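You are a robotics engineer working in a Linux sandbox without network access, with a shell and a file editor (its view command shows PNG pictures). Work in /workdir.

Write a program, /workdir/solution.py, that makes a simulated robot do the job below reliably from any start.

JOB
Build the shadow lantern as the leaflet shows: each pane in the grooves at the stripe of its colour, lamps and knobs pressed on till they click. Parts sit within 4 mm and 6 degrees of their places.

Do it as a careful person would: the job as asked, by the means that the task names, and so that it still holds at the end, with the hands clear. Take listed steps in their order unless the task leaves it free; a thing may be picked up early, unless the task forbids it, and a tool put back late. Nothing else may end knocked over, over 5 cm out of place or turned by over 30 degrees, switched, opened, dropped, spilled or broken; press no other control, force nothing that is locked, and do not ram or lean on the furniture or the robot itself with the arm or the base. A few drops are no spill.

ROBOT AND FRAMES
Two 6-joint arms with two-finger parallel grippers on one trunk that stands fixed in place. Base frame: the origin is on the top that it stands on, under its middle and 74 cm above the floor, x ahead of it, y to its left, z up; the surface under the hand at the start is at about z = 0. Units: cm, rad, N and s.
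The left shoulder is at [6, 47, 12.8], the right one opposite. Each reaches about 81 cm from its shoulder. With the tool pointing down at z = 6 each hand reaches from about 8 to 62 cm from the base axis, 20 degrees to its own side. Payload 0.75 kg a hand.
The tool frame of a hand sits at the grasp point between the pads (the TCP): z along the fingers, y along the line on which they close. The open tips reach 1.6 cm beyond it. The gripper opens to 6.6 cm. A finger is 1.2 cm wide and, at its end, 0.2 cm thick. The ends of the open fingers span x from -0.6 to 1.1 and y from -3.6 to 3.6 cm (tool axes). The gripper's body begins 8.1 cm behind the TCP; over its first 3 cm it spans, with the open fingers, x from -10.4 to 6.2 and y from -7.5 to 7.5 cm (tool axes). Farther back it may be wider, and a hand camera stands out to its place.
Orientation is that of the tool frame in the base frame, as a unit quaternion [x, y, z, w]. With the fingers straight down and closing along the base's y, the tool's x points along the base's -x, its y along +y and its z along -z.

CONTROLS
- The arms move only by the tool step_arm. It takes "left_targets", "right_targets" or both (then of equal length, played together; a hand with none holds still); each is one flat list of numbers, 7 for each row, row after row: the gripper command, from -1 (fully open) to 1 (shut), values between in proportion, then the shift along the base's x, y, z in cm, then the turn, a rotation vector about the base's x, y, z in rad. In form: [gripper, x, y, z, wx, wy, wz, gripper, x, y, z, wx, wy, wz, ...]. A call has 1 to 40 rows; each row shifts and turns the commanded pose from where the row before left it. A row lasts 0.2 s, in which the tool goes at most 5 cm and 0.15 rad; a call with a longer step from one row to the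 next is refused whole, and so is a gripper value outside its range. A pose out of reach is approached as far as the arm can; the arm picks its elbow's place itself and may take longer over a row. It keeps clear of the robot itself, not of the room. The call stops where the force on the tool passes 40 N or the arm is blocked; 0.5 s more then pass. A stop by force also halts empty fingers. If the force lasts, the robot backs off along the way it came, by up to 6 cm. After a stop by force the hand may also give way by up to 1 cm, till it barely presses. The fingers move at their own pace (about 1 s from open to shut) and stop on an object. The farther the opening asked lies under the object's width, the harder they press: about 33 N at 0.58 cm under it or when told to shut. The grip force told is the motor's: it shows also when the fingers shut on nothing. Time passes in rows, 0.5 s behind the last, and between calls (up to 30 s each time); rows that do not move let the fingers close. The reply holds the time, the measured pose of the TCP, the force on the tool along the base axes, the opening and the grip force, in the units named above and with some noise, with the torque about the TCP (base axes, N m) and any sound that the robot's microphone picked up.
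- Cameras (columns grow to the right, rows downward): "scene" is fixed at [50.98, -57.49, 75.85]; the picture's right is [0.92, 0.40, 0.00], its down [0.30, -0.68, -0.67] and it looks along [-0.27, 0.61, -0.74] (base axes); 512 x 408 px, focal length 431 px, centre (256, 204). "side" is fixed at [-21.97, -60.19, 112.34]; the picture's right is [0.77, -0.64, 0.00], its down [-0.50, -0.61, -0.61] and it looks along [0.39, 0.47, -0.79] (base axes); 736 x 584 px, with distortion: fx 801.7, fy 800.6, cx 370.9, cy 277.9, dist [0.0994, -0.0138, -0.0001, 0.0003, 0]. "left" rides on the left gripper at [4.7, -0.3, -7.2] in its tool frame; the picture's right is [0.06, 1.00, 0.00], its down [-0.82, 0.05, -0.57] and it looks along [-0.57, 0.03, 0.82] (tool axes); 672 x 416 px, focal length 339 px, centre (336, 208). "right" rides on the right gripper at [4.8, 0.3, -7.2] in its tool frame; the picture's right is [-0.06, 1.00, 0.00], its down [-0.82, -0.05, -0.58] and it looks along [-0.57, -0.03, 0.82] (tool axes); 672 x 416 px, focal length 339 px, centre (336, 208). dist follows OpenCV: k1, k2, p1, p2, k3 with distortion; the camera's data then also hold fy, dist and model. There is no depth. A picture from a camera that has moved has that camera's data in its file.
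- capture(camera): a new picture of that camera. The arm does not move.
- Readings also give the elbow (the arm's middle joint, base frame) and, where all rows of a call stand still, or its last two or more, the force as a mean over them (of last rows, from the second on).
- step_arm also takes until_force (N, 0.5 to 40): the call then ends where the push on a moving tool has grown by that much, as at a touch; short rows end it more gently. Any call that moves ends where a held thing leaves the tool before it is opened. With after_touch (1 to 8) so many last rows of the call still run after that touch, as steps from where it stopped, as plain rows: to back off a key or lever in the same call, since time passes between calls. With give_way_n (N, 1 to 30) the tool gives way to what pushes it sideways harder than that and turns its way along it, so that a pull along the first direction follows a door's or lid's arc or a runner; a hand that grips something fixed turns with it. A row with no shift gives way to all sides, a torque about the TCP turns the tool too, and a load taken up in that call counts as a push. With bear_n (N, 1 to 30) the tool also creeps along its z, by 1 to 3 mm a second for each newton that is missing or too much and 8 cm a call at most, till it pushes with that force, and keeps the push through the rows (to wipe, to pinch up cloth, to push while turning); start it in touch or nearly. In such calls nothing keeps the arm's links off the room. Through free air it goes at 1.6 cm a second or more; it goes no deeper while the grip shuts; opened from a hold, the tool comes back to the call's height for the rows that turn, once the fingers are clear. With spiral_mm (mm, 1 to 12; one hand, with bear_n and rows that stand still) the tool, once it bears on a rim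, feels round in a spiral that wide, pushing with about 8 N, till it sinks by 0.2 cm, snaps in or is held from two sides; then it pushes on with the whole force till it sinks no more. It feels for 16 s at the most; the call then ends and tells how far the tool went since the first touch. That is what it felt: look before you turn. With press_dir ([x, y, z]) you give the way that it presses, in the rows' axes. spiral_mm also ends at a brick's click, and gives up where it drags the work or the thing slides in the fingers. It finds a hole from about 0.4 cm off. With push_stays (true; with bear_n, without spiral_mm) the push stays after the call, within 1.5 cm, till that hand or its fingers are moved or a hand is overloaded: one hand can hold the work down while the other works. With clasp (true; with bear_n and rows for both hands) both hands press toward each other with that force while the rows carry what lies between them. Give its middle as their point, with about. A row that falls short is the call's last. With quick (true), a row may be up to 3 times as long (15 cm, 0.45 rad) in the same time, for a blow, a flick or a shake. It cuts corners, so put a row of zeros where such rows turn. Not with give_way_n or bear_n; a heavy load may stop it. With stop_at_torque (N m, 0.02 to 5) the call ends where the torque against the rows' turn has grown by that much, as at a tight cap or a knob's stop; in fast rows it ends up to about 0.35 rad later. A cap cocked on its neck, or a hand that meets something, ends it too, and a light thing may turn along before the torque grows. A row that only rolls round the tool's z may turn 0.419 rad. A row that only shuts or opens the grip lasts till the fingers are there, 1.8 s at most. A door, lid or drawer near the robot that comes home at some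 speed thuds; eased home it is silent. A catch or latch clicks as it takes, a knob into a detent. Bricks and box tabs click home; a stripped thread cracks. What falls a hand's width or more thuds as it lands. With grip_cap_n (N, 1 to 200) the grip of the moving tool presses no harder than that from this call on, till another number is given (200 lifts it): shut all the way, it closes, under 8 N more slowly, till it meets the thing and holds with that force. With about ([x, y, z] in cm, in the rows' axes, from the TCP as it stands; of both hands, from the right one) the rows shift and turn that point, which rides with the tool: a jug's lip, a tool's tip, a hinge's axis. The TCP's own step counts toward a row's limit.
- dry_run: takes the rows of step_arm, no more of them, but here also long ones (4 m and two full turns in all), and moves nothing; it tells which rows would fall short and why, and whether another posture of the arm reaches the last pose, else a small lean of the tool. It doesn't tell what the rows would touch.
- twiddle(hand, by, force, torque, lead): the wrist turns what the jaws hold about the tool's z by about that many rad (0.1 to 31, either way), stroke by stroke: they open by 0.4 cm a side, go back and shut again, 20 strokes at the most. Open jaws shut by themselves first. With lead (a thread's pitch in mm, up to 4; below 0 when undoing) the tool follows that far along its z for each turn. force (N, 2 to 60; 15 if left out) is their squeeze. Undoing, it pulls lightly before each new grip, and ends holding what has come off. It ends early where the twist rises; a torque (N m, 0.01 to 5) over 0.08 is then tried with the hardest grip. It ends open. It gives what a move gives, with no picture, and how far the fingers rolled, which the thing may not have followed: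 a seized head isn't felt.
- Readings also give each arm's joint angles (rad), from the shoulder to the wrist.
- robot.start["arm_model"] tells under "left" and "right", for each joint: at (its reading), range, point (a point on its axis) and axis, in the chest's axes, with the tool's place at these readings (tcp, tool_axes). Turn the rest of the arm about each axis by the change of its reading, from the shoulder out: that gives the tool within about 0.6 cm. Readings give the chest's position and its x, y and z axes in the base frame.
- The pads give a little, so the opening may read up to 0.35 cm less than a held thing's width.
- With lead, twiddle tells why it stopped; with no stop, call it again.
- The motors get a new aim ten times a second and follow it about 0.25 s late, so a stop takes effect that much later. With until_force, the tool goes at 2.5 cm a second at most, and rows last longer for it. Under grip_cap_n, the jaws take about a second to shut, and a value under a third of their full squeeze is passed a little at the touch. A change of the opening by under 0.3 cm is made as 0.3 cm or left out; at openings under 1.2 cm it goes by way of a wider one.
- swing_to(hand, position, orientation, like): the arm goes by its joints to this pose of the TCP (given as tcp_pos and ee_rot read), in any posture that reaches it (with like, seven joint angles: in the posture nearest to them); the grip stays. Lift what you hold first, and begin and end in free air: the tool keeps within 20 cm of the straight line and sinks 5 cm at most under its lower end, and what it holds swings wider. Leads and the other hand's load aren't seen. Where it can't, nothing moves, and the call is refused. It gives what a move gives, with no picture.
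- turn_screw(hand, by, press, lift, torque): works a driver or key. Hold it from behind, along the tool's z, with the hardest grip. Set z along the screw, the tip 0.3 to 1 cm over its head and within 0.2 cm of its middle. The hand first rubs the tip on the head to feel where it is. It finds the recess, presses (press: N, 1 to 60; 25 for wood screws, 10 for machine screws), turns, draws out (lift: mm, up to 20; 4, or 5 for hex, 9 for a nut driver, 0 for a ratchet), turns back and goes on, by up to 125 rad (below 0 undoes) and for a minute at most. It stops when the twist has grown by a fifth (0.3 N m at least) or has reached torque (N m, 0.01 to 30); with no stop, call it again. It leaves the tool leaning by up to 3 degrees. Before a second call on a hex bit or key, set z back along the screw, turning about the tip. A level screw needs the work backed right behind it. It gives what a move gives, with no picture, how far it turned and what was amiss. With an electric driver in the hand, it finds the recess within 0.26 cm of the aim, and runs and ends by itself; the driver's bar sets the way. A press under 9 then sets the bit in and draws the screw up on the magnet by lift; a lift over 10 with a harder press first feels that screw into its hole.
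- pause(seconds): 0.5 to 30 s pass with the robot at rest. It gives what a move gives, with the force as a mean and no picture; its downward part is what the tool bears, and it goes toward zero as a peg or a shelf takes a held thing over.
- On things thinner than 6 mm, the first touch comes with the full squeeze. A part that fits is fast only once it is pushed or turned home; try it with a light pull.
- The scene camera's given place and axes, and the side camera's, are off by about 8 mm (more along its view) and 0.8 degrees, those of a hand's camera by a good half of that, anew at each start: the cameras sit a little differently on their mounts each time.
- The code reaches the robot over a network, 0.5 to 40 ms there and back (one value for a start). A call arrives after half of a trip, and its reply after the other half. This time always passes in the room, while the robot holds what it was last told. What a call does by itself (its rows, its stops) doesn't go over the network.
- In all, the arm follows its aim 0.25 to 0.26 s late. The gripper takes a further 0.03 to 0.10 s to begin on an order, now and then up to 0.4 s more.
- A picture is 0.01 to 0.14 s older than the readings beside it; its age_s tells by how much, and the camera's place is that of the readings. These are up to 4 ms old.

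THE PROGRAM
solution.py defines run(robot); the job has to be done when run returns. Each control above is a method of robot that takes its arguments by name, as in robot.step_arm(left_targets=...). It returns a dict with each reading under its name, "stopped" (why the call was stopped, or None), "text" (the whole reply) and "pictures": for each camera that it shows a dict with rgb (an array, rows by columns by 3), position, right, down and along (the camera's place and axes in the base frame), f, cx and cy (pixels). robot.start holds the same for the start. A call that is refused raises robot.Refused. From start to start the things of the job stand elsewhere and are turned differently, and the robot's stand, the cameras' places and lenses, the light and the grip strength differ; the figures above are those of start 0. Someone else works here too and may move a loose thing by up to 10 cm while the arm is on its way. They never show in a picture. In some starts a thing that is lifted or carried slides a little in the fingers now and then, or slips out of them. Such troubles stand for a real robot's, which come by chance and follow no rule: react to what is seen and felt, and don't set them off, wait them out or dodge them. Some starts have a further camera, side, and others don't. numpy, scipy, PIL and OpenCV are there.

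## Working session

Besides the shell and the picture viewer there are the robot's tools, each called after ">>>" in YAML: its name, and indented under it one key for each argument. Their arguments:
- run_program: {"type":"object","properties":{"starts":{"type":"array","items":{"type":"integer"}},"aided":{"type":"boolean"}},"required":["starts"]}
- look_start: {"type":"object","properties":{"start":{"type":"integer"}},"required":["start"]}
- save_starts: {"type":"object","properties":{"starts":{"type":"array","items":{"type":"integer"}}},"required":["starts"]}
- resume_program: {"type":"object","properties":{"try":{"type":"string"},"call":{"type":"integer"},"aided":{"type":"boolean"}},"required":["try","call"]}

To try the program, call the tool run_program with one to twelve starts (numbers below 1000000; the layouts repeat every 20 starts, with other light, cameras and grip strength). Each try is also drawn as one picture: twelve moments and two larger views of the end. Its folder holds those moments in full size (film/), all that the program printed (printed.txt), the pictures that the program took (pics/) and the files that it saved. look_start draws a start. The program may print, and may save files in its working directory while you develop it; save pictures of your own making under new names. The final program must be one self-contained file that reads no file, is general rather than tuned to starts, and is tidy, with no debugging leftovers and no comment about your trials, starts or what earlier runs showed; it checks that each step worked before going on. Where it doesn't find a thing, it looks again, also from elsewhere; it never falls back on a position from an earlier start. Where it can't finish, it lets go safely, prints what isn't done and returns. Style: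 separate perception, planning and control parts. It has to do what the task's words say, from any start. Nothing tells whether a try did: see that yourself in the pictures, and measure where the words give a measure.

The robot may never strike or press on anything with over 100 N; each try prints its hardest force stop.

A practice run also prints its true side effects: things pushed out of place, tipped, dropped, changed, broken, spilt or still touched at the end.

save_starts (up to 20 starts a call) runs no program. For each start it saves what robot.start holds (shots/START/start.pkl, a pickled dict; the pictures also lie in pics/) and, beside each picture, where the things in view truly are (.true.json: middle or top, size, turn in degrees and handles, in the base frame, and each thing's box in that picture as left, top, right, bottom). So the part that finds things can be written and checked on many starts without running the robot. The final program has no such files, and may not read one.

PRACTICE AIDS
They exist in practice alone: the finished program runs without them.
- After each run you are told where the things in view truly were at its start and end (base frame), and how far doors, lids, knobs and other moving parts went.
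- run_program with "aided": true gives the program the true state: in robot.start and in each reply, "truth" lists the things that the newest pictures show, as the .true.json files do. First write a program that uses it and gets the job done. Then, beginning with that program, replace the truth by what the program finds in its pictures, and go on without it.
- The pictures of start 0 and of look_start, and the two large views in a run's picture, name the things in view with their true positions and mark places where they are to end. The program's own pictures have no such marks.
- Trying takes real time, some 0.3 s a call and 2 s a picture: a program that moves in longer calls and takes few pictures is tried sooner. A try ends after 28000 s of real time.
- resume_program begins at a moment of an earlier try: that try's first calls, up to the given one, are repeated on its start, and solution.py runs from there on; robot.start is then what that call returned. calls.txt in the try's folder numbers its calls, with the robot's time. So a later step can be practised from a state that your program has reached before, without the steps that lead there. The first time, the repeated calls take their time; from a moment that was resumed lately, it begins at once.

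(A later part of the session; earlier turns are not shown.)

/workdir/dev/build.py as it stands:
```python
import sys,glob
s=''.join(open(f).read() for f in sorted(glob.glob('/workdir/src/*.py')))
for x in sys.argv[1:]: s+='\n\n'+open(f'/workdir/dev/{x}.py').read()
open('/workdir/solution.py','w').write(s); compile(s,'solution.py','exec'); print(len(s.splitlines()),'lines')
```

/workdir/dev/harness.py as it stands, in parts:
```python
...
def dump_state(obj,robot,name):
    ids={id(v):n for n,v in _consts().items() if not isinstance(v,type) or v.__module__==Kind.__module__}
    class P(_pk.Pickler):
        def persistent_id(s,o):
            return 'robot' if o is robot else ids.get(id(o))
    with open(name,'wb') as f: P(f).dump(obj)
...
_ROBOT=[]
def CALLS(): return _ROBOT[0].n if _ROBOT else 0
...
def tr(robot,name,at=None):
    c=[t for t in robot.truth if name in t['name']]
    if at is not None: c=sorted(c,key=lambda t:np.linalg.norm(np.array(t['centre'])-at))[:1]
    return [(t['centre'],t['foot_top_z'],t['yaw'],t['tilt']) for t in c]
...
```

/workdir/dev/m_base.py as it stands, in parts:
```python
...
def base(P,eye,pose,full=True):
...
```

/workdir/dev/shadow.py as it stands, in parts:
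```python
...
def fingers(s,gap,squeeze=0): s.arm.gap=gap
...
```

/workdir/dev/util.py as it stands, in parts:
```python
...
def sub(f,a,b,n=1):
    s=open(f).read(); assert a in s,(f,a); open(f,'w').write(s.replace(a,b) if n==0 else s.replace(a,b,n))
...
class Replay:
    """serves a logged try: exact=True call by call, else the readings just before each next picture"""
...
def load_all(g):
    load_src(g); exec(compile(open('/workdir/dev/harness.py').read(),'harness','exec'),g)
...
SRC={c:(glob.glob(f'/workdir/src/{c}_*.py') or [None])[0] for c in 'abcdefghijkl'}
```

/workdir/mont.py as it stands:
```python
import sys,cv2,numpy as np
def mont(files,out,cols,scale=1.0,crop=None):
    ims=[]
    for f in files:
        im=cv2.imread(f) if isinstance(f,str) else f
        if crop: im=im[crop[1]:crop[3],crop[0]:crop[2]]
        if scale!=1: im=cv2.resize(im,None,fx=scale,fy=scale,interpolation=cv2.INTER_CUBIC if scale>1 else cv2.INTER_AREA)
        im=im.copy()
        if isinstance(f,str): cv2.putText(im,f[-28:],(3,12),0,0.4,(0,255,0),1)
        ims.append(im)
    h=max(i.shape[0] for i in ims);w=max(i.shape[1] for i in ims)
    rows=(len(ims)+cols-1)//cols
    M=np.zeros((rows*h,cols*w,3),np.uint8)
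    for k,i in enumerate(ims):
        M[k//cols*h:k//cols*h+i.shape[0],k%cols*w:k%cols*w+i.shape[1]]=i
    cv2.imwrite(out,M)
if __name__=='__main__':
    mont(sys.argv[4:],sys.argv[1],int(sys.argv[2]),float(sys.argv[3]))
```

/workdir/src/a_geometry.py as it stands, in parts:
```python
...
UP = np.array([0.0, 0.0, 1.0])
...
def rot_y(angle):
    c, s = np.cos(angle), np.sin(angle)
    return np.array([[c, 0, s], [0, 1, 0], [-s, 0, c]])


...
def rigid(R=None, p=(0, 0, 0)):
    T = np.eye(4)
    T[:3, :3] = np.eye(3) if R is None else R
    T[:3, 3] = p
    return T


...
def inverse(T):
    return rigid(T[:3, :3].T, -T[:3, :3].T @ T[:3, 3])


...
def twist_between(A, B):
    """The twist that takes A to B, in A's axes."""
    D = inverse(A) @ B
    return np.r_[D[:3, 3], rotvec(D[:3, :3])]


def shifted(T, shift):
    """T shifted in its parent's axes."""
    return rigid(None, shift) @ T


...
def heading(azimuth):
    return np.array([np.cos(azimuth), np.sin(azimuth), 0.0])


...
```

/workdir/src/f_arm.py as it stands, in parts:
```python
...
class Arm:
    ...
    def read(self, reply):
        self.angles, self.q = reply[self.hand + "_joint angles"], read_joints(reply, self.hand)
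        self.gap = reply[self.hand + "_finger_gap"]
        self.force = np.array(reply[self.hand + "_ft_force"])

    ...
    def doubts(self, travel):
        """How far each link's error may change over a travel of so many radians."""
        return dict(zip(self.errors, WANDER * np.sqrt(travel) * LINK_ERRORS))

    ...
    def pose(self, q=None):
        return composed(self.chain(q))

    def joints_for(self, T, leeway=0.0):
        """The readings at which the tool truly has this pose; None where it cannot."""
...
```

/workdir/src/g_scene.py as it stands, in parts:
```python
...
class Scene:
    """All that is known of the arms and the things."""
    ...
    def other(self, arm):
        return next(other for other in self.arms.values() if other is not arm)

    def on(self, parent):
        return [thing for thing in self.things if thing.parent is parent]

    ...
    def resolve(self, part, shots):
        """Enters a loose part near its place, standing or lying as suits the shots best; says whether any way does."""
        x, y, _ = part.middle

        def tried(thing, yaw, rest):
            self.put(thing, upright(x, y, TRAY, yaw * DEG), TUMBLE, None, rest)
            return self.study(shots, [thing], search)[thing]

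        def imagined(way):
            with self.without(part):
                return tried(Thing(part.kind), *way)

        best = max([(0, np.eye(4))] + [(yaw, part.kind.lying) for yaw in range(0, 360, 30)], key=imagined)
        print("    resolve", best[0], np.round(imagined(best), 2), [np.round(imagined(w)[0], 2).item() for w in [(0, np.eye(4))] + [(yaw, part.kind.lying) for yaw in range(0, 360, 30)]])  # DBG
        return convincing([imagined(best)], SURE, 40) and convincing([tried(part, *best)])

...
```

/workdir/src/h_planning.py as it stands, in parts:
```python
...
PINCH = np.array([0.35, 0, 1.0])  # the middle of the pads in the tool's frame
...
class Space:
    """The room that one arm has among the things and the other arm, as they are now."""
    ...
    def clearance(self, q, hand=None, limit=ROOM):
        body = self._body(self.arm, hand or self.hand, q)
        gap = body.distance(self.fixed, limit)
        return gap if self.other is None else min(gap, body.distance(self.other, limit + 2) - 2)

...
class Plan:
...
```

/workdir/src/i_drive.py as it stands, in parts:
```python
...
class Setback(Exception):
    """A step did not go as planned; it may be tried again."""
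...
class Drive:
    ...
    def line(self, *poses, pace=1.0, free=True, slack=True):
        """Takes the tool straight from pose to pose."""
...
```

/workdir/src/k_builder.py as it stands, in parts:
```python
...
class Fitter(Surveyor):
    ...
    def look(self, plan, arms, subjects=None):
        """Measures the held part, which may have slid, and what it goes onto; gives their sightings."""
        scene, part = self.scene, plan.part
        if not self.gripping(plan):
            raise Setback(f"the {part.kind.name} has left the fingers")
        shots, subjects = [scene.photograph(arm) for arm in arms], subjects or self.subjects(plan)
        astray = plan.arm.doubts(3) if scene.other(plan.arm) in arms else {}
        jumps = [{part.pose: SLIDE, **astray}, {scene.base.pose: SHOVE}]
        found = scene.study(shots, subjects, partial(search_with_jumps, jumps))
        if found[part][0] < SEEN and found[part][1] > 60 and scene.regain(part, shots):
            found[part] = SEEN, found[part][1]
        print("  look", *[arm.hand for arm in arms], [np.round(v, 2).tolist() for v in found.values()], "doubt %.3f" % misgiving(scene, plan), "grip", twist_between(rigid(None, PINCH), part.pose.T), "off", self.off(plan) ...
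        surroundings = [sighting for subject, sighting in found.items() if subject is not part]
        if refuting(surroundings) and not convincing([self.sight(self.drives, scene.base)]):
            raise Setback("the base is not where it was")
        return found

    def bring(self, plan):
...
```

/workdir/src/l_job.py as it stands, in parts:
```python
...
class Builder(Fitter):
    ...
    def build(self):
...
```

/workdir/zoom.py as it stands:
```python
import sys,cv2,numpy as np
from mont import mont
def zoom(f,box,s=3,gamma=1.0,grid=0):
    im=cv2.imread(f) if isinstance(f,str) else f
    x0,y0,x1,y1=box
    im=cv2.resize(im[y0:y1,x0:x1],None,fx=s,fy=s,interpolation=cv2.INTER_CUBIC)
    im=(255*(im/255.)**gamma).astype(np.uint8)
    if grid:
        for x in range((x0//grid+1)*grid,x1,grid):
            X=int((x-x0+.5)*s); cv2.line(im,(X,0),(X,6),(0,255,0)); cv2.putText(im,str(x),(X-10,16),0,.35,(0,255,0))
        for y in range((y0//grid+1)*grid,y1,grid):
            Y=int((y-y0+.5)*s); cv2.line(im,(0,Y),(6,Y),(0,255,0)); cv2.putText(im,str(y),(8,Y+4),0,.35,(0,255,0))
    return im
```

```bash
cd /workdir; cat > /tmp/pa.py <<'EOF'
from util import *
k=SRC['k']
sub(k,'''        astray = plan.arm.doubts(3) if scene.other(plan.arm) in arms else {}
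''','''        astray = {} if plan.arm in arms else plan.arm.doubts(3)  # from outside, an arm's error looks like a slide
''')
sub(SRC['g'],'''np.round(imagined(best), 2), [np.round(imagined(w)[0], 2).item() for w in [(0, np.eye(4))] + [(yaw, part.kind.lying) for yaw in range(0, 360, 30)]])''','''best[1][2, 2].round(), np.round(imagined(best), 2))''')
EOF
dev/p /tmp/pa.py
cat > dev/x_fault2.py <<'EOF'
_ASKEW=[False]; _askew=Plan.askew
Plan.askew=property(lambda p:_ASKEW[0] or _askew.fget(p))
class Faulty2(Builder):
    """Spoils the program's own calibration, forces put-backs and lays small parts down, to exercise the recovery."""
    faults=None
    def put_back(self,plan):
        _ASKEW[0]=False; super().put_back(plan); print('  put back',tr(self.scene.robot,plan.part.kind.name.split()[-1],plan.part.middle),plan.part.middle)
    def seat(self,plan):
        sc=self.scene; arm=plan.arm; part=plan.part
        if self.faults is None:
            self.rng=r=np.random.default_rng(int(abs(sc.base.T[0,3])*1e4)); a=r.permutation(2); b=14+r.permutation(4)
            self.faults={int(a[0]):'back',int(a[1]):'drop',int(b[0]):'back',int(b[1]):'drop',int(b[2]):'cal',13:'cal',int(r.choice([5,6,7,8])):'cal',int(r.choice([9,10,11,12])):'cal'}
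        what=self.faults.pop(len(self.seated),None)
        if what: print('!! FAULT',what,part.kind.name,'call',CALLS())
        if what in('cal','back'):
            e=arm.errors[0]; e.T=e.mean=shifted(e.T,.6*heading(self.rng.uniform(0,6.3)))
        if what=='back':
            self.bring(plan); _ASKEW[0]=True; raise Setback('forced')
        if what=='drop':
            others=[t for t in sc.things if t is not part]
            for _ in range(200):
                P=shifted(plan.origin,self.rng.uniform(2,3.5)*heading(self.rng.uniform(0,6.3))+1.2*UP); T=P@inverse(part.on_parent)
                T=T@rigid(None,PINCH)@rigid(rot_y(self.rng.choice([-.6,.6])))@rigid(None,-PINCH); q=arm.joints_for(T)
                if q is not None and Space(sc,arm).clearance(q)>.5: break
            self.drives[arm].line(shifted(T,3*UP),T); self.drives[arm].fingers(3.5); self.drives[arm].line(shifted(T,4*UP)); self.drives[arm].fingers(0.05)
        super().seat(plan)
@experiment
def run(robot):
    print(_os.getcwd()); Faulty2(robot).build()
EOF
python3 - <<'EOF'
s=open('/workdir/dev/harness.py').read(); print('Builder' in s)
EOF
python3 dev/build.py harness x_fault2
```

```text
True
2523 lines
```

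>>> run_program:
  starts: [1100,1103,1106,1109,1113,1117]
  aided: true

```text
start 1100: the program ran to its end; ended at 2749 s after 1271 calls; force stops 0; side effects: none; picture: runs/058_start1100/film.png
truly, at the start (base frame, cm): lantern base middle [31.1, -4.4, 1.9], turned 171.0 degrees; bamboo spindle middle [37.0, -34.5, 7.2], turned -90.0 degrees; picture drum middle [28.0, -34.5, 3.9], turned -90.0 degrees; vane wheel middle [19.0, -33.5, 1.7], turned -90.0 degrees; lantern post middle [39.5, 25.0, 8.2], turned -90.0 degrees; lantern post middle [39.5, 20.0, 8.2], turned -90.0 degrees; lantern post middle [39.5, 15.0, 8.2], turned -90.0 degrees; lantern post middle [39.5, 10.0, 8.2], turned -90.0 degrees; red lantern pane middle [24.9, -23.0, 6.1], turned -90.0 degrees; yellow lantern pane middle [29.9, -23.0, 6.1], turned -90.0 degrees; red lantern pane middle [34.9, -23.0, 6.1], turned -90.0 degrees; yellow lantern pane middle [39.9, -23.0, 6.1], turned -90.0 degrees; lantern top frame middle [24.5, 12.8, 1.6], turned -90.0 degrees; little lamp middle [18.0, -19.0, 1.8], turned -90.0 degrees; little lamp middle [18.0, -23.5, 1.8], turned -90.0 degrees; gold knob middle [18.5, 26.0, 1.7], turned -90.0 degrees
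truly, at the end (base frame, cm): lantern base middle [31.1, -4.4, 1.9], turned 171.0 degrees; bamboo spindle middle [31.1, -4.4, 7.1], turned -36.0 degrees; picture drum middle [31.1, -4.4, 8.5], turned -61.0 degrees; vane wheel middle [31.2, -4.4, 12.5], turned -101.0 degrees; lantern post middle [27.1, 1.2, 8.1], turned 171.0 degrees; lantern post middle [36.7, -0.4, 8.1], turned -99.0 degrees; lantern post middle [25.5, -8.5, 8.1], turned -99.0 degrees; lantern post middle [35.2, -10.1, 8.1], turned 171.0 degrees; red lantern pane middle [31.8, 0.5, 7.8], turned 171.0 degrees; yellow lantern pane middle [36.0, -5.2, 7.8], turned -99.0 degrees; red lantern pane middle [30.3, -9.2, 7.8], turned 171.0 degrees; yellow lantern pane middle [26.3, -3.6, 7.8], turned -99.0 degrees; lantern top frame middle [31.1, -4.5, 13.8], turned -99.0 degrees; little lamp middle [32.8, -4.7, 4.2], turned -57.0 degrees; little lamp middle [29.4, -4.1, 4.2], turned 3.0 degrees; gold knob middle [18.4, 26.1, 1.7], turned -90.0 degrees
time 3895.671192407608

start 1103: the program ran to its end; ended at 847 s after 332 calls; force stops 0; side effects: none; picture: runs/058_start1103/film.png
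truly, at the start (base frame, cm): lantern base middle [36.1, -0.7, 1.9], turned 0.0 degrees; bamboo spindle middle [41.7, -31.2, 7.2], turned -91.0 degrees; picture drum middle [32.7, -31.1, 3.9], turned -91.0 degrees; vane wheel middle [23.7, -30.0, 1.7], turned -91.0 degrees; lantern post middle [44.5, 30.0, 8.2], turned -90.0 degrees; lantern post middle [44.5, 25.0, 8.2], turned -90.0 degrees; lantern post middle [44.5, 20.0, 8.2], turned -90.0 degrees; lantern post middle [44.5, 15.0, 8.2], turned -90.0 degrees; red lantern pane middle [29.8, -19.6, 6.1], turned -91.0 degrees; yellow lantern pane middle [34.8, -19.6, 6.1], turned -91.0 degrees; red lantern pane middle [39.8, -19.7, 6.1], turned -91.0 degrees; yellow lantern pane middle [44.8, -19.7, 6.1], turned -91.0 degrees; lantern top frame middle [29.5, 17.8, 1.6], turned -90.0 degrees; little lamp middle [22.9, -15.5, 1.8], turned -91.0 degrees; little lamp middle [22.9, -20.0, 1.8], turned -91.0 degrees; gold knob middle [23.5, 31.0, 1.7], turned -90.0 degrees
truly, at the end (base frame, cm): lantern base middle [36.2, -0.6, 1.9], turned -1.0 degrees; bamboo spindle middle [42.2, -31.9, 7.2], turned -89.0 degrees; picture drum middle [33.1, -32.0, 3.9], turned -90.0 degrees; vane wheel middle [24.1, -31.0, 1.7], turned -89.0 degrees; lantern post middle [44.5, 30.0, 8.2], turned -90.0 degrees; lantern post middle [44.5, 25.0, 8.2], turned -90.0 degrees; lantern post middle [44.5, 20.0, 8.2], turned -90.0 degrees; lantern post middle [44.5, 15.0, 8.2], turned -90.0 degrees; red lantern pane middle [30.2, -21.1, 6.6], turned -90.0 degrees; yellow lantern pane middle [35.0, -20.5, 6.1], turned -89.0 degrees; red lantern pane middle [40.0, -20.4, 6.1], turned -89.0 degrees; yellow lantern pane middle [45.0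, -20.4, 6.1], turned -89.0 degrees; lantern top frame middle [29.5, 17.8, 1.6], turned -90.0 degrees; little lamp middle [38.0, -0.7, 4.2], turned -24.0 degrees; little lamp middle [24.2, -22.0, 1.1], turned -59.0 degrees; gold knob middle [23.5, 31.0, 1.7], turned -90.0 degrees
time 1574.782811164856

start 1106: the program ran to its end; ended at 747 s after 306 calls; force stops 0; side effects: none; picture: runs/058_start1106/film.png
truly, at the start (base frame, cm): lantern base middle [30.9, -5.6, 1.9], turned -178.0 degrees; bamboo spindle middle [42.0, -34.5, 7.2], turned -90.0 degrees; picture drum middle [33.0, -34.5, 3.9], turned -90.0 degrees; vane wheel middle [24.0, -33.5, 1.7], turned -90.0 degrees; lantern post middle [44.5, 25.0, 8.2], turned -90.0 degrees; lantern post middle [44.5, 20.0, 8.2], turned -90.0 degrees; lantern post middle [44.5, 15.0, 8.2], turned -90.0 degrees; lantern post middle [44.5, 10.0, 8.2], turned -90.0 degrees; red lantern pane middle [29.9, -23.0, 6.1], turned -90.0 degrees; yellow lantern pane middle [34.9, -23.0, 6.1], turned -90.0 degrees; red lantern pane middle [39.9, -23.0, 6.1], turned -90.0 degrees; yellow lantern pane middle [44.9, -23.0, 6.1], turned -90.0 degrees; lantern top frame middle [29.5, 12.8, 1.6], turned -90.0 degrees; little lamp middle [23.0, -19.0, 1.8], turned -90.0 degrees; little lamp middle [23.0, -23.5, 1.8], turned -90.0 degrees; gold knob middle [23.5, 26.0, 1.7], turned -90.0 degrees
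truly, at the end (base frame, cm): lantern base middle [30.9, -5.6, 1.9], turned -178.0 degrees; bamboo spindle middle [41.9, -34.5, 7.2], turned -90.0 degrees; picture drum middle [32.9, -34.5, 3.9], turned -90.0 degrees; vane wheel middle [23.9, -33.4, 1.7], turned -90.0 degrees; lantern post middle [44.5, 25.0, 8.2], turned -90.0 degrees; lantern post middle [44.5, 20.0, 8.2], turned -90.0 degrees; lantern post middle [44.5, 15.0, 8.2], turned -90.0 degrees; lantern post middle [44.5, 10.0, 8.2], turned -90.0 degrees; red lantern pane middle [29.9, -23.0, 6.1], turned -90.0 degrees; yellow lantern pane middle [34.9, -23.0, 6.1], turned -90.0 degrees; red lantern pane middle [39.9, -23.0, 6.1], turned -90.0 degrees; yellow lantern pane middle [44.9, -23.0, 6.1], turned -90.0 degrees; lantern top frame middle [29.5, 12.8, 1.6], turned -90.0 degrees; little lamp middle [32.7, -5.6, 4.2], turned -48.0 degrees; little lamp middle [21.5, -27.3, 1.1], turned -60.0 degrees; gold knob middle [23.5, 26.0, 1.7], turned -90.0 degrees
time 1121.306557416916

start 1109: the program ran to its end; ended at 462 s after 186 calls; force stops 0; side effects: none; picture: runs/058_start1109/film.png
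truly, at the start (base frame, cm): lantern base middle [24.5, -5.0, 1.9], turned -8.0 degrees; bamboo spindle middle [42.0, -34.5, 7.2], turned -90.0 degrees; picture drum middle [33.0, -34.5, 3.9], turned -90.0 degrees; vane wheel middle [24.0, -33.5, 1.7], turned -90.0 degrees; lantern post middle [44.5, 25.0, 8.2], turned -90.0 degrees; lantern post middle [44.5, 20.0, 8.2], turned -90.0 degrees; lantern post middle [44.5, 15.0, 8.2], turned -90.0 degrees; lantern post middle [44.5, 10.0, 8.2], turned -90.0 degrees; red lantern pane middle [29.9, -23.0, 6.1], turned -90.0 degrees; yellow lantern pane middle [34.9, -23.0, 6.1], turned -90.0 degrees; red lantern pane middle [39.9, -23.0, 6.1], turned -90.0 degrees; yellow lantern pane middle [44.9, -23.0, 6.1], turned -90.0 degrees; lantern top frame middle [29.5, 12.8, 1.6], turned -90.0 degrees; little lamp middle [23.0, -19.0, 1.8], turned -90.0 degrees; little lamp middle [23.0, -23.5, 1.8], turned -90.0 degrees; gold knob middle [23.5, 26.0, 1.7], turned -90.0 degrees
truly, at the end (base frame, cm): lantern base middle [24.5, -5.0, 1.9], turned -8.0 degrees; bamboo spindle middle [42.0, -34.5, 7.2], turned -90.0 degrees; picture drum middle [33.0, -34.6, 3.9], turned -90.0 degrees; vane wheel middle [24.0, -33.6, 1.7], turned -90.0 degrees; lantern post middle [44.5, 25.0, 8.2], turned -90.0 degrees; lantern post middle [44.5, 20.0, 8.2], turned -90.0 degrees; lantern post middle [44.5, 15.0, 8.2], turned -90.0 degrees; lantern post middle [44.5, 10.0, 8.2], turned -90.0 degrees; red lantern pane middle [30.0, -23.1, 6.1], turned -90.0 degrees; yellow lantern pane middle [34.9, -23.1, 6.1], turned -90.0 degrees; red lantern pane middle [39.9, -23.0, 6.1], turned -90.0 degrees; yellow lantern pane middle [44.9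, -23.0, 6.1], turned -90.0 degrees; lantern top frame middle [29.5, 12.8, 1.6], turned -90.0 degrees; little lamp middle [26.2, -5.2, 4.2], turned -57.0 degrees; little lamp middle [26.9, -25.8, 1.1], turned -56.0 degrees; gold knob middle [23.5, 26.0, 1.7], turned -90.0 degrees
time 859.6348285675049

start 1113: the program ran to its end; ended at 951 s after 344 calls; force stops 0; side effects: none; picture: runs/058_start1113/film.png
truly, at the start (base frame, cm): lantern base middle [21.0, -5.6, 1.9], turned -80.0 degrees; bamboo spindle middle [37.0, -34.5, 7.2], turned -90.0 degrees; picture drum middle [28.0, -34.5, 3.9], turned -90.0 degrees; vane wheel middle [19.0, -33.5, 1.7], turned -90.0 degrees; lantern post middle [39.5, 25.0, 8.2], turned -90.0 degrees; lantern post middle [39.5, 20.0, 8.2], turned -90.0 degrees; lantern post middle [39.5, 15.0, 8.2], turned -90.0 degrees; lantern post middle [39.5, 10.0, 8.2], turned -90.0 degrees; red lantern pane middle [24.9, -23.0, 6.1], turned -90.0 degrees; yellow lantern pane middle [29.9, -23.0, 6.1], turned -90.0 degrees; red lantern pane middle [34.9, -23.0, 6.1], turned -90.0 degrees; yellow lantern pane middle [39.9, -23.0, 6.1], turned -90.0 degrees; lantern top frame middle [24.5, 12.8, 1.6], turned -90.0 degrees; little lamp middle [18.0, -19.0, 1.8], turned -90.0 degrees; little lamp middle [18.0, -23.5, 1.8], turned -90.0 degrees; gold knob middle [18.5, 26.0, 1.7], turned -90.0 degrees
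truly, at the end (base frame, cm): lantern base middle [20.8, -5.1, 1.9], turned -69.0 degrees; bamboo spindle middle [37.5, -35.7, 7.2], turned -87.0 degrees; picture drum middle [28.5, -36.1, 3.9], turned -87.0 degrees; vane wheel middle [19.4, -35.6, 1.7], turned -87.0 degrees; lantern post middle [39.5, 25.0, 8.2], turned -90.0 degrees; lantern post middle [39.5, 20.0, 8.2], turned -90.0 degrees; lantern post middle [39.5, 15.0, 8.2], turned -90.0 degrees; lantern post middle [39.5, 10.0, 8.2], turned -90.0 degrees; red lantern pane middle [24.8, -25.3, 6.6], turned -87.0 degrees; yellow lantern pane middle [29.9, -24.6, 6.1], turned -87.0 degrees; red lantern pane middle [34.9, -24.3, 6.1], turned -87.0 degrees; yellow lantern pane middle [39.9, -24.1, 6.1], turned -87.0 degrees; lantern top frame middle [24.5, 12.8, 1.6], turned -90.0 degrees; little lamp middle [20.4, -23.0, 1.1], turned 125.0 degrees; little lamp middle [20.2, -3.4, 4.2], turned -9.0 degrees; gold knob middle [18.5, 26.0, 1.7], turned -90.0 degrees
time 1965.7358915805817

start 1117: the program ran to its end; ended at 1037 s after 426 calls; force stops 0; side effects: none; picture: runs/058_start1117/film.png
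truly, at the start (base frame, cm): lantern base middle [16.1, 0.5, 1.9], turned -83.0 degrees; bamboo spindle middle [31.4, -31.3, 7.2], turned -90.0 degrees; picture drum middle [22.4, -31.3, 3.9], turned -90.0 degrees; vane wheel middle [13.4, -30.2, 1.7], turned -90.0 degrees; lantern post middle [34.5, 30.0, 8.2], turned -90.0 degrees; lantern post middle [34.5, 25.0, 8.2], turned -90.0 degrees; lantern post middle [34.5, 20.0, 8.2], turned -90.0 degrees; lantern post middle [34.5, 15.0, 8.2], turned -90.0 degrees; red lantern pane middle [19.4, -19.8, 6.1], turned -90.0 degrees; yellow lantern pane middle [24.4, -19.8, 6.1], turned -90.0 degrees; red lantern pane middle [29.4, -19.8, 6.1], turned -90.0 degrees; yellow lantern pane middle [34.4, -19.8, 6.1], turned -90.0 degrees; lantern top frame middle [19.5, 17.8, 1.6], turned -90.0 degrees; little lamp middle [12.5, -15.7, 1.8], turned -90.0 degrees; little lamp middle [12.5, -20.2, 1.8], turned -90.0 degrees; gold knob middle [13.5, 31.0, 1.7], turned -90.0 degrees
truly, at the end (base frame, cm): lantern base middle [16.1, 0.5, 1.9], turned -83.0 degrees; bamboo spindle middle [31.4, -31.3, 7.2], turned -90.0 degrees; picture drum middle [22.4, -31.3, 3.9], turned -90.0 degrees; vane wheel middle [13.4, -30.3, 1.7], turned -90.0 degrees; lantern post middle [34.5, 30.0, 8.2], turned -90.0 degrees; lantern post middle [34.5, 25.0, 8.2], turned -90.0 degrees; lantern post middle [34.5, 20.0, 8.2], turned -90.0 degrees; lantern post middle [34.5, 15.0, 8.2], turned -90.0 degrees; red lantern pane middle [19.4, -19.8, 6.1], turned -90.0 degrees; yellow lantern pane middle [24.4, -19.8, 6.1], turned -90.0 degrees; red lantern pane middle [29.4, -19.8, 6.1], turned -90.0 degrees; yellow lantern pane middle [34.4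, -19.8, 6.1], turned -90.0 degrees; lantern top frame middle [19.5, 17.8, 1.6], turned -90.0 degrees; little lamp middle [16.4, -20.3, 1.1], turned -60.0 degrees; little lamp middle [12.4, -20.3, 1.8], turned -90.0 degrees; gold knob middle [13.5, 31.0, 1.7], turned -90.0 degrees
time 1434.4056060314178
```

```bash
cd /workdir; for s in 1103 1106 1109 1113 1117 1100; do echo "=== $s"; grep -E "^(Setback|!! FAULT|Not fin|The lant|lamp|knob|Trace)|resolve|relocate|put back" runs/058_start$s/out.txt | sed 's/ \+/ /g' | cut -c1-150 | head -44; done
```

```text
=== 1103
lamp right tilt 10 cost 0.7 [1.76 0. 2.87]
!! FAULT back lamp call 46
Setback: forced.
 put back [([22.9, -20.0, 1.8], [0.4, 3.2], -89.0, 0)] [ 23.017 -19.301 1.793]
 resolve 0 1.0 [ 0.98 93. ]
lamp right tilt 10 cost 0.7 [1.76 0. 2.87]
lamp right tilt 10 cost 0.8 [-1.76 0. 2.87]
!! FAULT drop lamp call 124
Setback: the lamp has left the fingers.
lamp left tilt 15 cost 1.5 [-1.76 0. 2.87]
Setback: the lamp is not where it was.
lamp right tilt 10 cost 0.8 [-1.76 0. 2.87]
Setback: the base is not where it was.
Setback: the base is nowhere to be seen.
Setback: the base is nowhere to be seen.
Setback: the base is nowhere to be seen.
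Not finished: the lamp could not be seated. Still to be seated: lamp, spindle, drum, vane wheel, post, post, post, post, yellow pane, red pane, yellow
 put back [([38.0, -0.7, 4.2], [2.8, 5.6], -24.0, 0)] [37.894 -0.396 4.467]
=== 1106
lamp right tilt 10 cost 0.7 [1.76 0. 2.87]
!! FAULT drop lamp call 46
Setback: the lamp has left the fingers.
 relocate lamp [ 0.59 95. ] [ 27.286 -14.638 0.605] 81
 relocate lamp [ 1. 88.] [ 22.218 -19.085 1.771] 2
 resolve 0 1.0 [ 0.98 43. ]
lamp right tilt 10 cost 0.8 [1.76 0. 2.87]
lamp right tilt 10 cost 0.7 [-1.76 0. 2.87]
 resolve 30 0.0 [ 0.24 99. ]
Setback: the lamp is not where it was.
 resolve 60 0.0 [ 0.24 94. ]
 relocate lamp [ 0.99 210. ] [ 21.05 -27.402 1.169] 89
 resolve 180 0.0 [ 0.99 70. ]
lamp right tilt 60 cost 5.6 [-1.76 0. 2.87]
Setback: the right arm was stopped (out of reach).
 resolve 210 0.0 [ 1. 70.]
Setback: no grasp of the lamp suits its seat.
 resolve 180 0.0 [ 1. 71.]
lamp right tilt 60 cost 5.6 [-1.76 0. 2.87]
Setback: the right arm was stopped (out of reach).
 resolve 180 0.0 [ 0.99 71. ]
lamp right tilt 60 cost 5.6 [-1.76 0. 2.87]
Setback: the right arm was stopped (out of reach).
 resolve 210 0.0 [ 0.99 71. ]
lamp right tilt 60 cost 5.6 [-1.76 0. 2.87]
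Setback: the right arm was stopped (out of reach).
Not finished: the lamp could not be seated. Still to be seated: lamp, spindle, drum, vane wheel, post, post, post, post, yellow pane, red pane, yellow
=== 1109
lamp right tilt 10 cost 0.7 [-1.76 0. 2.87]
!! FAULT back lamp call 46
Setback: forced.
 put back [([26.9, -25.7, 1.1], [0.1, 2.1], -56.0, 91)] [ 23.395 -23.584 1.819]
 resolve 270 0.0 [ 0.19 68. ]
 relocate lamp [ 0.99 218. ] [ 27.435 -25.831 1.169] 90
 resolve 30 0.0 [ 0.98 64. ]
lamp right tilt 10 cost 0.7 [-1.76 0. 2.87]
Setback: no grasp of the lamp suits its seat.
 resolve 0 0.0 [ 0.98 64. ]
Setback: no grasp of the lamp suits its seat.
 resolve 60 0.0 [ 0.98 70. ]
Setback: no grasp of the lamp suits its seat.
 resolve 0 0.0 [ 0.98 69. ]
Setback: no grasp of the lamp suits its seat.
 resolve 0 0.0 [ 0.99 68. ]
Setback: no grasp of the lamp suits its seat.
 resolve 0 0.0 [ 0.98 66. ]
Setback: no grasp of the lamp suits its seat.
Not finished: the lamp could not be seated. Still to be seated: lamp, spindle, drum, vane wheel, post, post, post, post, yellow pane, red pane, yellow
=== 1113
lamp right tilt 10 cost 0.7 [1.76 0. 2.87]
!! FAULT back lamp call 46
Setback: forced.
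 put back [([18.3, -23.1, 1.8], [0.4, 3.2], -90.0, 0)] [ 18.126 -23.66 1.766]
 resolve 0 1.0 [ 0.9 91. ]
lamp right tilt 10 cost 0.7 [1.76 0. 2.87]
lamp right tilt 10 cost 0.7 [-1.76 0. 2.87]
!! FAULT drop lamp call 119
Setback: the lamp has left the fingers.
lamp right tilt 5 cost 0.6 [-1.76 0. 2.87]
Setback: the base is not where it was.
Setback: the base is nowhere to be seen.
Setback: the base is nowhere to be seen.
Setback: the base is nowhere to be seen.
Setback: the base is nowhere to be seen.
Not finished: the lamp could not be seated. Still to be seated: lamp, spindle, drum, vane wheel, post, post, post, post, yellow pane, red pane, yellow
 put back [([20.2, -3.4, 4.2], [2.8, 5.6], -9.0, 0)] [20.911 -4.948 3.997]
=== 1117
lamp right tilt 10 cost 0.8 [1.76 0. 2.87]
!! FAULT drop lamp call 46
Setback: the lamp has left the fingers.
Setback: the lamp is nowhere to be seen.
Setback: the lamp is nowhere to be seen.
Setback: the lamp is nowhere to be seen.
Setback: the lamp is nowhere to be seen.
 relocate lamp [ 0.39 26. ] [18.125 8.003 0.779] 86
Setback: the lamp is nowhere to be seen.
Not finished: the lamp could not be seated. Still to be seated: lamp, lamp, spindle, drum, vane wheel, post, post, post, post, yellow pane, red pane, 
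=== 1100
lamp right tilt 10 cost 0.7 [-1.76 0. 2.87]
!! FAULT back lamp call 47
Setback: forced.
 put back [([18.2, -18.7, 1.8], [0.4, 3.2], -89.0, 0)] [ 17.93 -18.916 1.831]
 resolve 0 1.0 [ 0.96 90. ]
lamp right tilt 10 cost 0.7 [-1.76 0. 2.87]
lamp right tilt 10 cost 0.7 [1.76 0. 2.87]
!! FAULT drop lamp call 140
Setback: the lamp has left the fingers.
 relocate lamp [ 0.56 181. ] [39.694 6.933 0.51 ] 89
 relocate lamp [ 1. 125.] [ 17.344 -21.99 0.95 ] 89
 resolve 180 0.0 [ 0.92 96. ]
lamp right tilt 55 cost 5.0 [1.76 0. 2.87]
Setback: a move of the right arm was refused (row 15 steps farther than a row can; nothing moved).
!! FAULT cal post call 440
!! FAULT cal yellow pane call 639
!! FAULT cal top frame call 776
knob left tilt 35 cost 3.2 [-4.91 4.91 14.22]
!! FAULT back knob call 809
Setback: forced.
 put back [([18.4, 26.1, 1.7], [0.4, 2.9], -90.0, 0)] [18.127 20.926 1.774]
 resolve 0 1.0 [ 1. 83.]
knob left tilt 35 cost 3.2 [-4.91 4.91 14.22]
knob left tilt 20 cost 2.3 [ 4.91 4.91 14.22]
!! FAULT drop knob call 889
Setback: the knob has left the fingers.
Setback: the knob is nowhere to be seen.
Setback: the knob is nowhere to be seen.
Setback: the knob is nowhere to be seen.
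Setback: the knob is nowhere to be seen.
Setback: the knob is nowhere to be seen.
Not finished: the knob could not be seated. Still to be seated: knob, knob, knob.
```

```bash
cd /workdir; awk '/FAULT drop lamp/{f=1} f' runs/058_start1113/out.txt | sed 's/ \+/ /g' | cut -c1-190 | head -24; echo ======; awk '/FAULT back lamp/{f=1} f' runs/058_start1109/out.txt | sed 's/ \+/ /g' | cut -c1-190 | head -12;  echo ======; awk '/tilt 60/{f=1} f' runs/058_start1106/out.txt | sed 's/ \+/ /g' | cut -c1-290 | head -10; echo =====; awk '/lamp right tilt 55/{f=1} f' runs/058_start1100/out.txt | sed 's/ \+/ /g' | cut -c1-190 | head -24
```

```text
!! FAULT drop lamp call 119
 spot left base [[0.93, 311.0], [0.79, 19.0]] [21.031 -5.922 1.97 ]
Setback: the lamp has left the fingers.
!! the lamp has left the fingers call 125
 jump 0/42 spot right base [[0.97, 532.0], [0.95, 28.0], [0.24, 30.0]] [21.044 -5.788 1.971]
 jump 0/28 jump 0/26 spot left base [[0.92, 306.0], [0.89, 19.0], [0.29, 17.0]] [21.073 -5.855 1.969]
 jump 7/9 spot right lamp [[0.96, 485.0], [0.92, 25.0], [0.2, 26.0]] [21.368 -7.565 4.236]
 jump -2/8 spot right lamp [[0.96, 448.0], [1.0, 25.0], [0.44, 25.0]] [21.369 -7.561 4.236]
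 jump -4/9 jump 1/32 jump 0/30 spot right lamp [[0.9, 366.0], [0.95, 22.0], [0.24, 29.0]] [21.381 -7.554 4.233]
 jump -3/9 jump 1/29 spot right lamp [[0.92, 315.0], [0.95, 19.0], [0.24, 29.0]] [21.378 -7.559 4.226]
 regain [ 0.95 65. ] [0. 0. 0.7 0.111 0.342 0. ]
lamp right tilt 5 cost 0.6 [-1.76 0. 2.87]
 jump! 11/9 jump 1/29 spot right lamp [[1.0, 291.0], [1.0, 17.0], [0.15, 43.0]] [20.713 -5.289 4.345]
 spot right lamp [[1.0, 434.0], [0.0, 0.0], [1.0, 28.0]] [20.751 -4.495 4.462]
 spot right lamp [[0.99, 422.0], [1.0, 8.0], [0.8, 5.0]] [20.754 -4.26 4.157]
 spot right lamp [[1.0, 303.0], [0.0, 0.0], [0.5, 4.0]] [20.736 -4.282 4.156]
 grasp error [-0.088 -0.095 0.082 0.001 -0.002 0. ] gap 1.29 error [-0.038 -0.127 0.069 0. -0.001 0.001]
 jump! 15/22 jump 5/21 spot left base [[0.76, 231.0], [0.25, 4.0]] [20.976 -7.205 2.194]
 jump 1/25 look right [[0.83, 28.0], [0.08, 304.0]] doubt 0.425 grip [-0.073 0.019 0.038 0.005 -0. -0. ] off [-2.1 0.1 18.7 -4.1 -2.8 -2.2]
 jump 6/44 jump 1/8 spot left right base [[0.08, 599.0], [0.17, 24.0]] [20.976 -7.205 2.194]
Setback: the base is not where it was.
!! the base is not where it was call 170
 jump 32/41 jump 0/9 spot left base [[0.0, 544.0], [0.0, 30.0]] [20.953 -5.834 1.965]
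 jump 2/36 jump 5/34 spot left base [[0.1, 458.0], [0.0, 28.0]] [20.953 -5.834 1.965]
======
!! FAULT back lamp call 46
 jump 1/26 spot left base [[0.9, 318.0]] [24.767 -5.318 1.965]
 look right [[0.91, 29.0], [0.96, 285.0]] doubt 0.052 grip [ 0.029 -0.009 -0.089 0.002 0.003 -0. ] off [ 3.5 -0.1 19.7 -1.6 -4.6 7.4]
Setback: forced.
!! forced call 50
 spot left base [[0.96, 567.0]] [24.703 -5.236 1.979]
 jump 0/17 spot right base [[0.9, 173.0]] [24.754 -5.222 1.976]
 jump -2/9 look right [[0.69, 29.0]] doubt 0.250 grip [ 0.024 -0.009 -0.068 0.004 -0.004 -0.001] off [-114.8 -230.8 194.5 282.7 -173.3 240.6]
 put back [([26.9, -25.7, 1.1], [0.1, 2.1], -56.0, 91)] [ 23.395 -23.584 1.819]
 resolve 270 0.0 [ 0.19 68. ]
 lamp [ 27. -26.] [ 0.55 149. ]
 lamp [ 27.9 -25.4] [ 0.55 150. ]
======
lamp right tilt 60 cost 5.6 [-1.76 0. 2.87]
 spot right lamp [[0.96, 53.0]] [ 21.089 -27.44 1.126]
 text ["right hand out of reach, approached as far as the arm can: row 6 (row 6: the arm would meet the robot's body; short by 0.5 cm and 0.0 rad)"]
Setback: the right arm was stopped (out of reach).
!! the right arm was stopped (out of reach) call 236
 spot right base [[0.97, 555.0], [1.0, 28.0]] [30.59 -5.653 1.961]
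 jump 0/26 spot left base [[0.88, 300.0], [0.93, 18.0]] [30.58 -5.667 1.96 ]
 resolve 210 0.0 [ 1. 70.]
Setback: no grasp of the lamp suits its seat.
!! no grasp of the lamp suits its seat call 250
=====
lamp right tilt 55 cost 5.0 [1.76 0. 2.87]
 spot right lamp [[1.0, 54.0]] [ 17.519 -21.957 1.123]
 grasp error [ 0.616 -0.157 -0.388 0.008 0.016 -0.008] gap 1.26 error [ 0.741 0.028 -0.305 0.003 0.016 0.005]
 jump -0/28 spot left base [[0.89, 330.0], [0.97, 17.0]] [31.187 -4.672 1.976]
Setback: a move of the right arm was refused (row 15 steps farther than a row can; nothing moved).
!! a move of the right arm was refused (row 15 steps farther than a row can; nothing moved) call 231
 spot left base [[0.95, 554.0], [0.97, 29.0]] [31.16 -4.648 1.985]
 jump -1/15 spot right base [[0.79, 131.0], [0.0, 0.0]] [31.17 -4.653 1.983]
 jump 3/9 look right [[0.71, 35.0]] doubt 0.308 grip [ 0.002 -0.088 0.408 0.004 -0.048 -0.004] off [-105.1 -218.1 174.1 -132. 466.4 1527. ]
 jump 3/28 spot left base [[0.9, 325.0], [0.95, 17.0]] [31.239 -4.75 1.978]
 jump -0/9 jump 1/28 look right [[0.65, 34.0], [0.84, 348.0]] doubt 0.081 grip [-0.009 -0.087 0.448 0.006 -0.039 -0.007] off [-3.9 0.9 15.3 3.2 13.9 7.3]
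 jump -2/9 jump -2/28 look right [[0.67, 34.0], [0.82, 354.0]] doubt 0.066 grip [-0.019 -0.085 0.475 0.009 -0.035 -0.011] off [ 1.2 -0.6 11.9 -0.6 2.8 -4.1]
 jump 3/33 look left [[0.94, 36.0], [0.92, 430.0]] doubt 0.040 grip [-0.027 -0.082 0.499 0.009 -0.023 -0.011] off [ 1.9 -0.7 11.5 4.9 16.6 -2.1]
 == over call 247 clock 582.9 true [([29.6, -4.2, 6.4], [4.9, 7.9], 3.0, 5)] mine [29.618 -4.437 6.388] base [([31.1, -4.4, 1.9], 171.0)] [31.134 -4.653 -0.01 ] drag [4. 7. 7. 3. 5. 5.]
 peck 0 [-0. -0.] hover [ 0.2 1.1 -1.2] hover [ 0.4 0.3 -2.4]
 sink 0.22 [ 0.6 -0.2 -2.1 3.3 -0.5 0.1] F 0.2
 sink 0.51 [ 0.9 0.5 -4.1 7.9 -2.1 -1.8] F 1.5
 sink 0.71 [ 1. 0.8 -4.7 6.2 -0.2 2.6] F 1.0
 sink 0.86 [ 0.5 0. -7.1 5.3 -4.8 -2.7] F 0.2
 sink 1.13 [ 0.7 0.4 -9. 1.6 -3.1 0.2] F 5.3
 sink 1.28 [ 0.6 0.5 -9.6 1.1 -11.2 5.5] F 8.2
 push 10 [ 0.6 0.6 -9.6 1.5 -11.1 5.8] F [-0.4 -3.5 10.2]
 text ['heard: snap']
 push 15 [ 0.2 -0.5 -10.8 0.6 -7. 1.9] F [-1.9 -1. 18.2]
```

```bash
cd /workdir; grep -l "steps farther" runs/*/out.txt runs/*/printed.txt 2>/dev/null | tr '\n' ' '; echo; grep -h "regain" runs/0[345]*/out.txt | sed 's/.*regain/regain/; s/ \+/ /g' | cut -c1-80 | head -40
cat > dev/q14.py <<'EOF'
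from util import *
import io,contextlib
load_all(globals())
exec(open('/workdir/dev/x_fault2.py').read().split('@experiment')[0],globals())
rb=Replay('058_start1113',exact=True); rb.first=0; rb.clock=0; _ROBOT[:]=[rb]; Replay.n=property(lambda s:s.k); Replay.swing_to=Replay.step_arm
def mark(*a): pass
rg=Scene.regain
def regain(s,part,shots):
    dump_state((job,part,shots),rb,'/tmp/regain.pkl'); b=part.pose.T; r=rg(s,part,shots); print(r,twist_between(b,part.pose.T),part.middle,[t.middle for t in s.on(s.base)],file=sys.stderr); os._exit(0)
Scene.regain=regain
job=Faulty2(rb)
with contextlib.redirect_stdout(io.StringIO()): job.build()
EOF
time dev/p dev/q14.py
```

```text
runs/020_start0/out.txt runs/051_start931/out.txt runs/058_start1100/out.txt runs/007_start0/printed.txt runs/007_start11/printed.txt runs/007_start7/printed.txt runs/014_start0/printed.txt runs/014_start3/printed.txt 
regain [ 0.77 113. ] [0. 0. 0. 0. 0.4 0. ]
regain [ 0.49 163. ] [0. 0. 0. 0. 0.2 0. ]
regain [ 0.74 111. ] [0. 0. 0. 0. 0.4 0. ]
regain [ 0.39 280. ] [ 0. 0. 0. 0. -0.2 0. ]
regain [ 0.38 291. ] [ 0. 0. 0. 0. -0.2 0. ]
regain [ 0.4 282. ] [ 0. 0. 0. -0. 0.2 -0. ]
regain [ 0.4 357. ] [ 0. 0. 0. 0. -0.2 0. ]
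regain [ 0.5 141. ] [ 0. 0. 0. 0. -0.2 -0. ]
regain [ 0.34 257. ] [ 0. 0. 0. -0. -0.2 -0. ]
regain [ 0.36 261. ] [0. 0. 0. 0. 0. 0.]
regain [ 0.36 256. ] [ 0. 0. 0. -0. -0.2 -0. ]
regain [ 0.41 317. ] [ 0. 0. 0. -0. -0.2 -0. ]
regain [ 0.45 116. ] [ 0. 0. 0. -0. -0.4 -0. ]
regain [ 0.63 75. ] [0. 0. 0. 0. 0. 0.]
regain [ 0.37 274. ] [0. 0. 0. 0. 0. 0.]
regain [ 0.36 271. ] [ 0. 0. 0. -0. -0.2 -0. ]
regain [ 0.4 272. ] [0. 0. 0. 0. 0. 0.]
regain [ 0.48 126. ] [ 0. 0. 0. -0. -0.2 -0. ]
regain [ 0.5 264. ] [ 0. 0. 0. 0. -0.2 -0. ]
regain [ 0.39 279. ] [0. 0. 0. 0. 0. 0.]
regain [ 0.39 277. ] [0. 0. 0. 0. 0. 0.]
regain [ 0.5 404. ] [ 0. 0. 0. -0. -0.4 -0. ]
regain [ 0.52 72. ] [ 0. 0. 0. 0. -0.2 -0. ]
regain [ 0.32 254. ] [ 0. 0. 0. -0. -0.2 -0. ]
regain [ 0.37 255. ] [ 0. 0. 0. -0. -0.2 -0. ]
regain [ 0.34 255. ] [0. 0. 0. 0. 0. 0.]
regain [ 0.39 316. ] [0. 0. 0. 0. 0. 0.]
regain [ 0.53 73. ] [ 0. 0. 0. -0. -0.2 -0. ]
regain [ 0.4 269. ] [ 0. 0. 0. -0. -0.2 -0. ]
regain [ 0.42 262. ] [ 0. 0. 0. -0. -0.2 -0. ]
regain [ 0.43 261. ] [ 0. 0. 0. -0. -0.2 -0. ]
regain [ 0.49 335. ] [ 0. 0. 0. -0. -0.4 -0. ]
regain [ 0.77 62. ] [ 0. -0. 0.896 -0.056 0.537 0. ]
regain [ 0.73 68. ] [ 0. -0. 0.896 0.056 0.171 -0. ]
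regain [ 0.85 162. ] [ 0. 0. 0. -0. -0.4 0. ]
regain [ 0.48 103. ] [0. 0. 0. 0. 0.4 0. ]
regain [ 0.45 111. ] [0. 0. 0. 0. 0.2 0. ]
regain [ 0.36 238. ] [0. 0. 0. 0. 0. 0.]
regain [ 0.4 196. ] [0. 0. 0. 0. 0. 0.]
regain [ 0.38 277. ] [0. 0. 0. 0. 0. 0.]True [1.438 0.927 0.101 0.036 0.208 0.005] [20.708 -5.714  4.297] [array([20.675, -4.096,  4.171]), array([20.708, -5.714,  4.297])]

real	2m27.897s
user	2m27.053s
sys	0m0.464s
```

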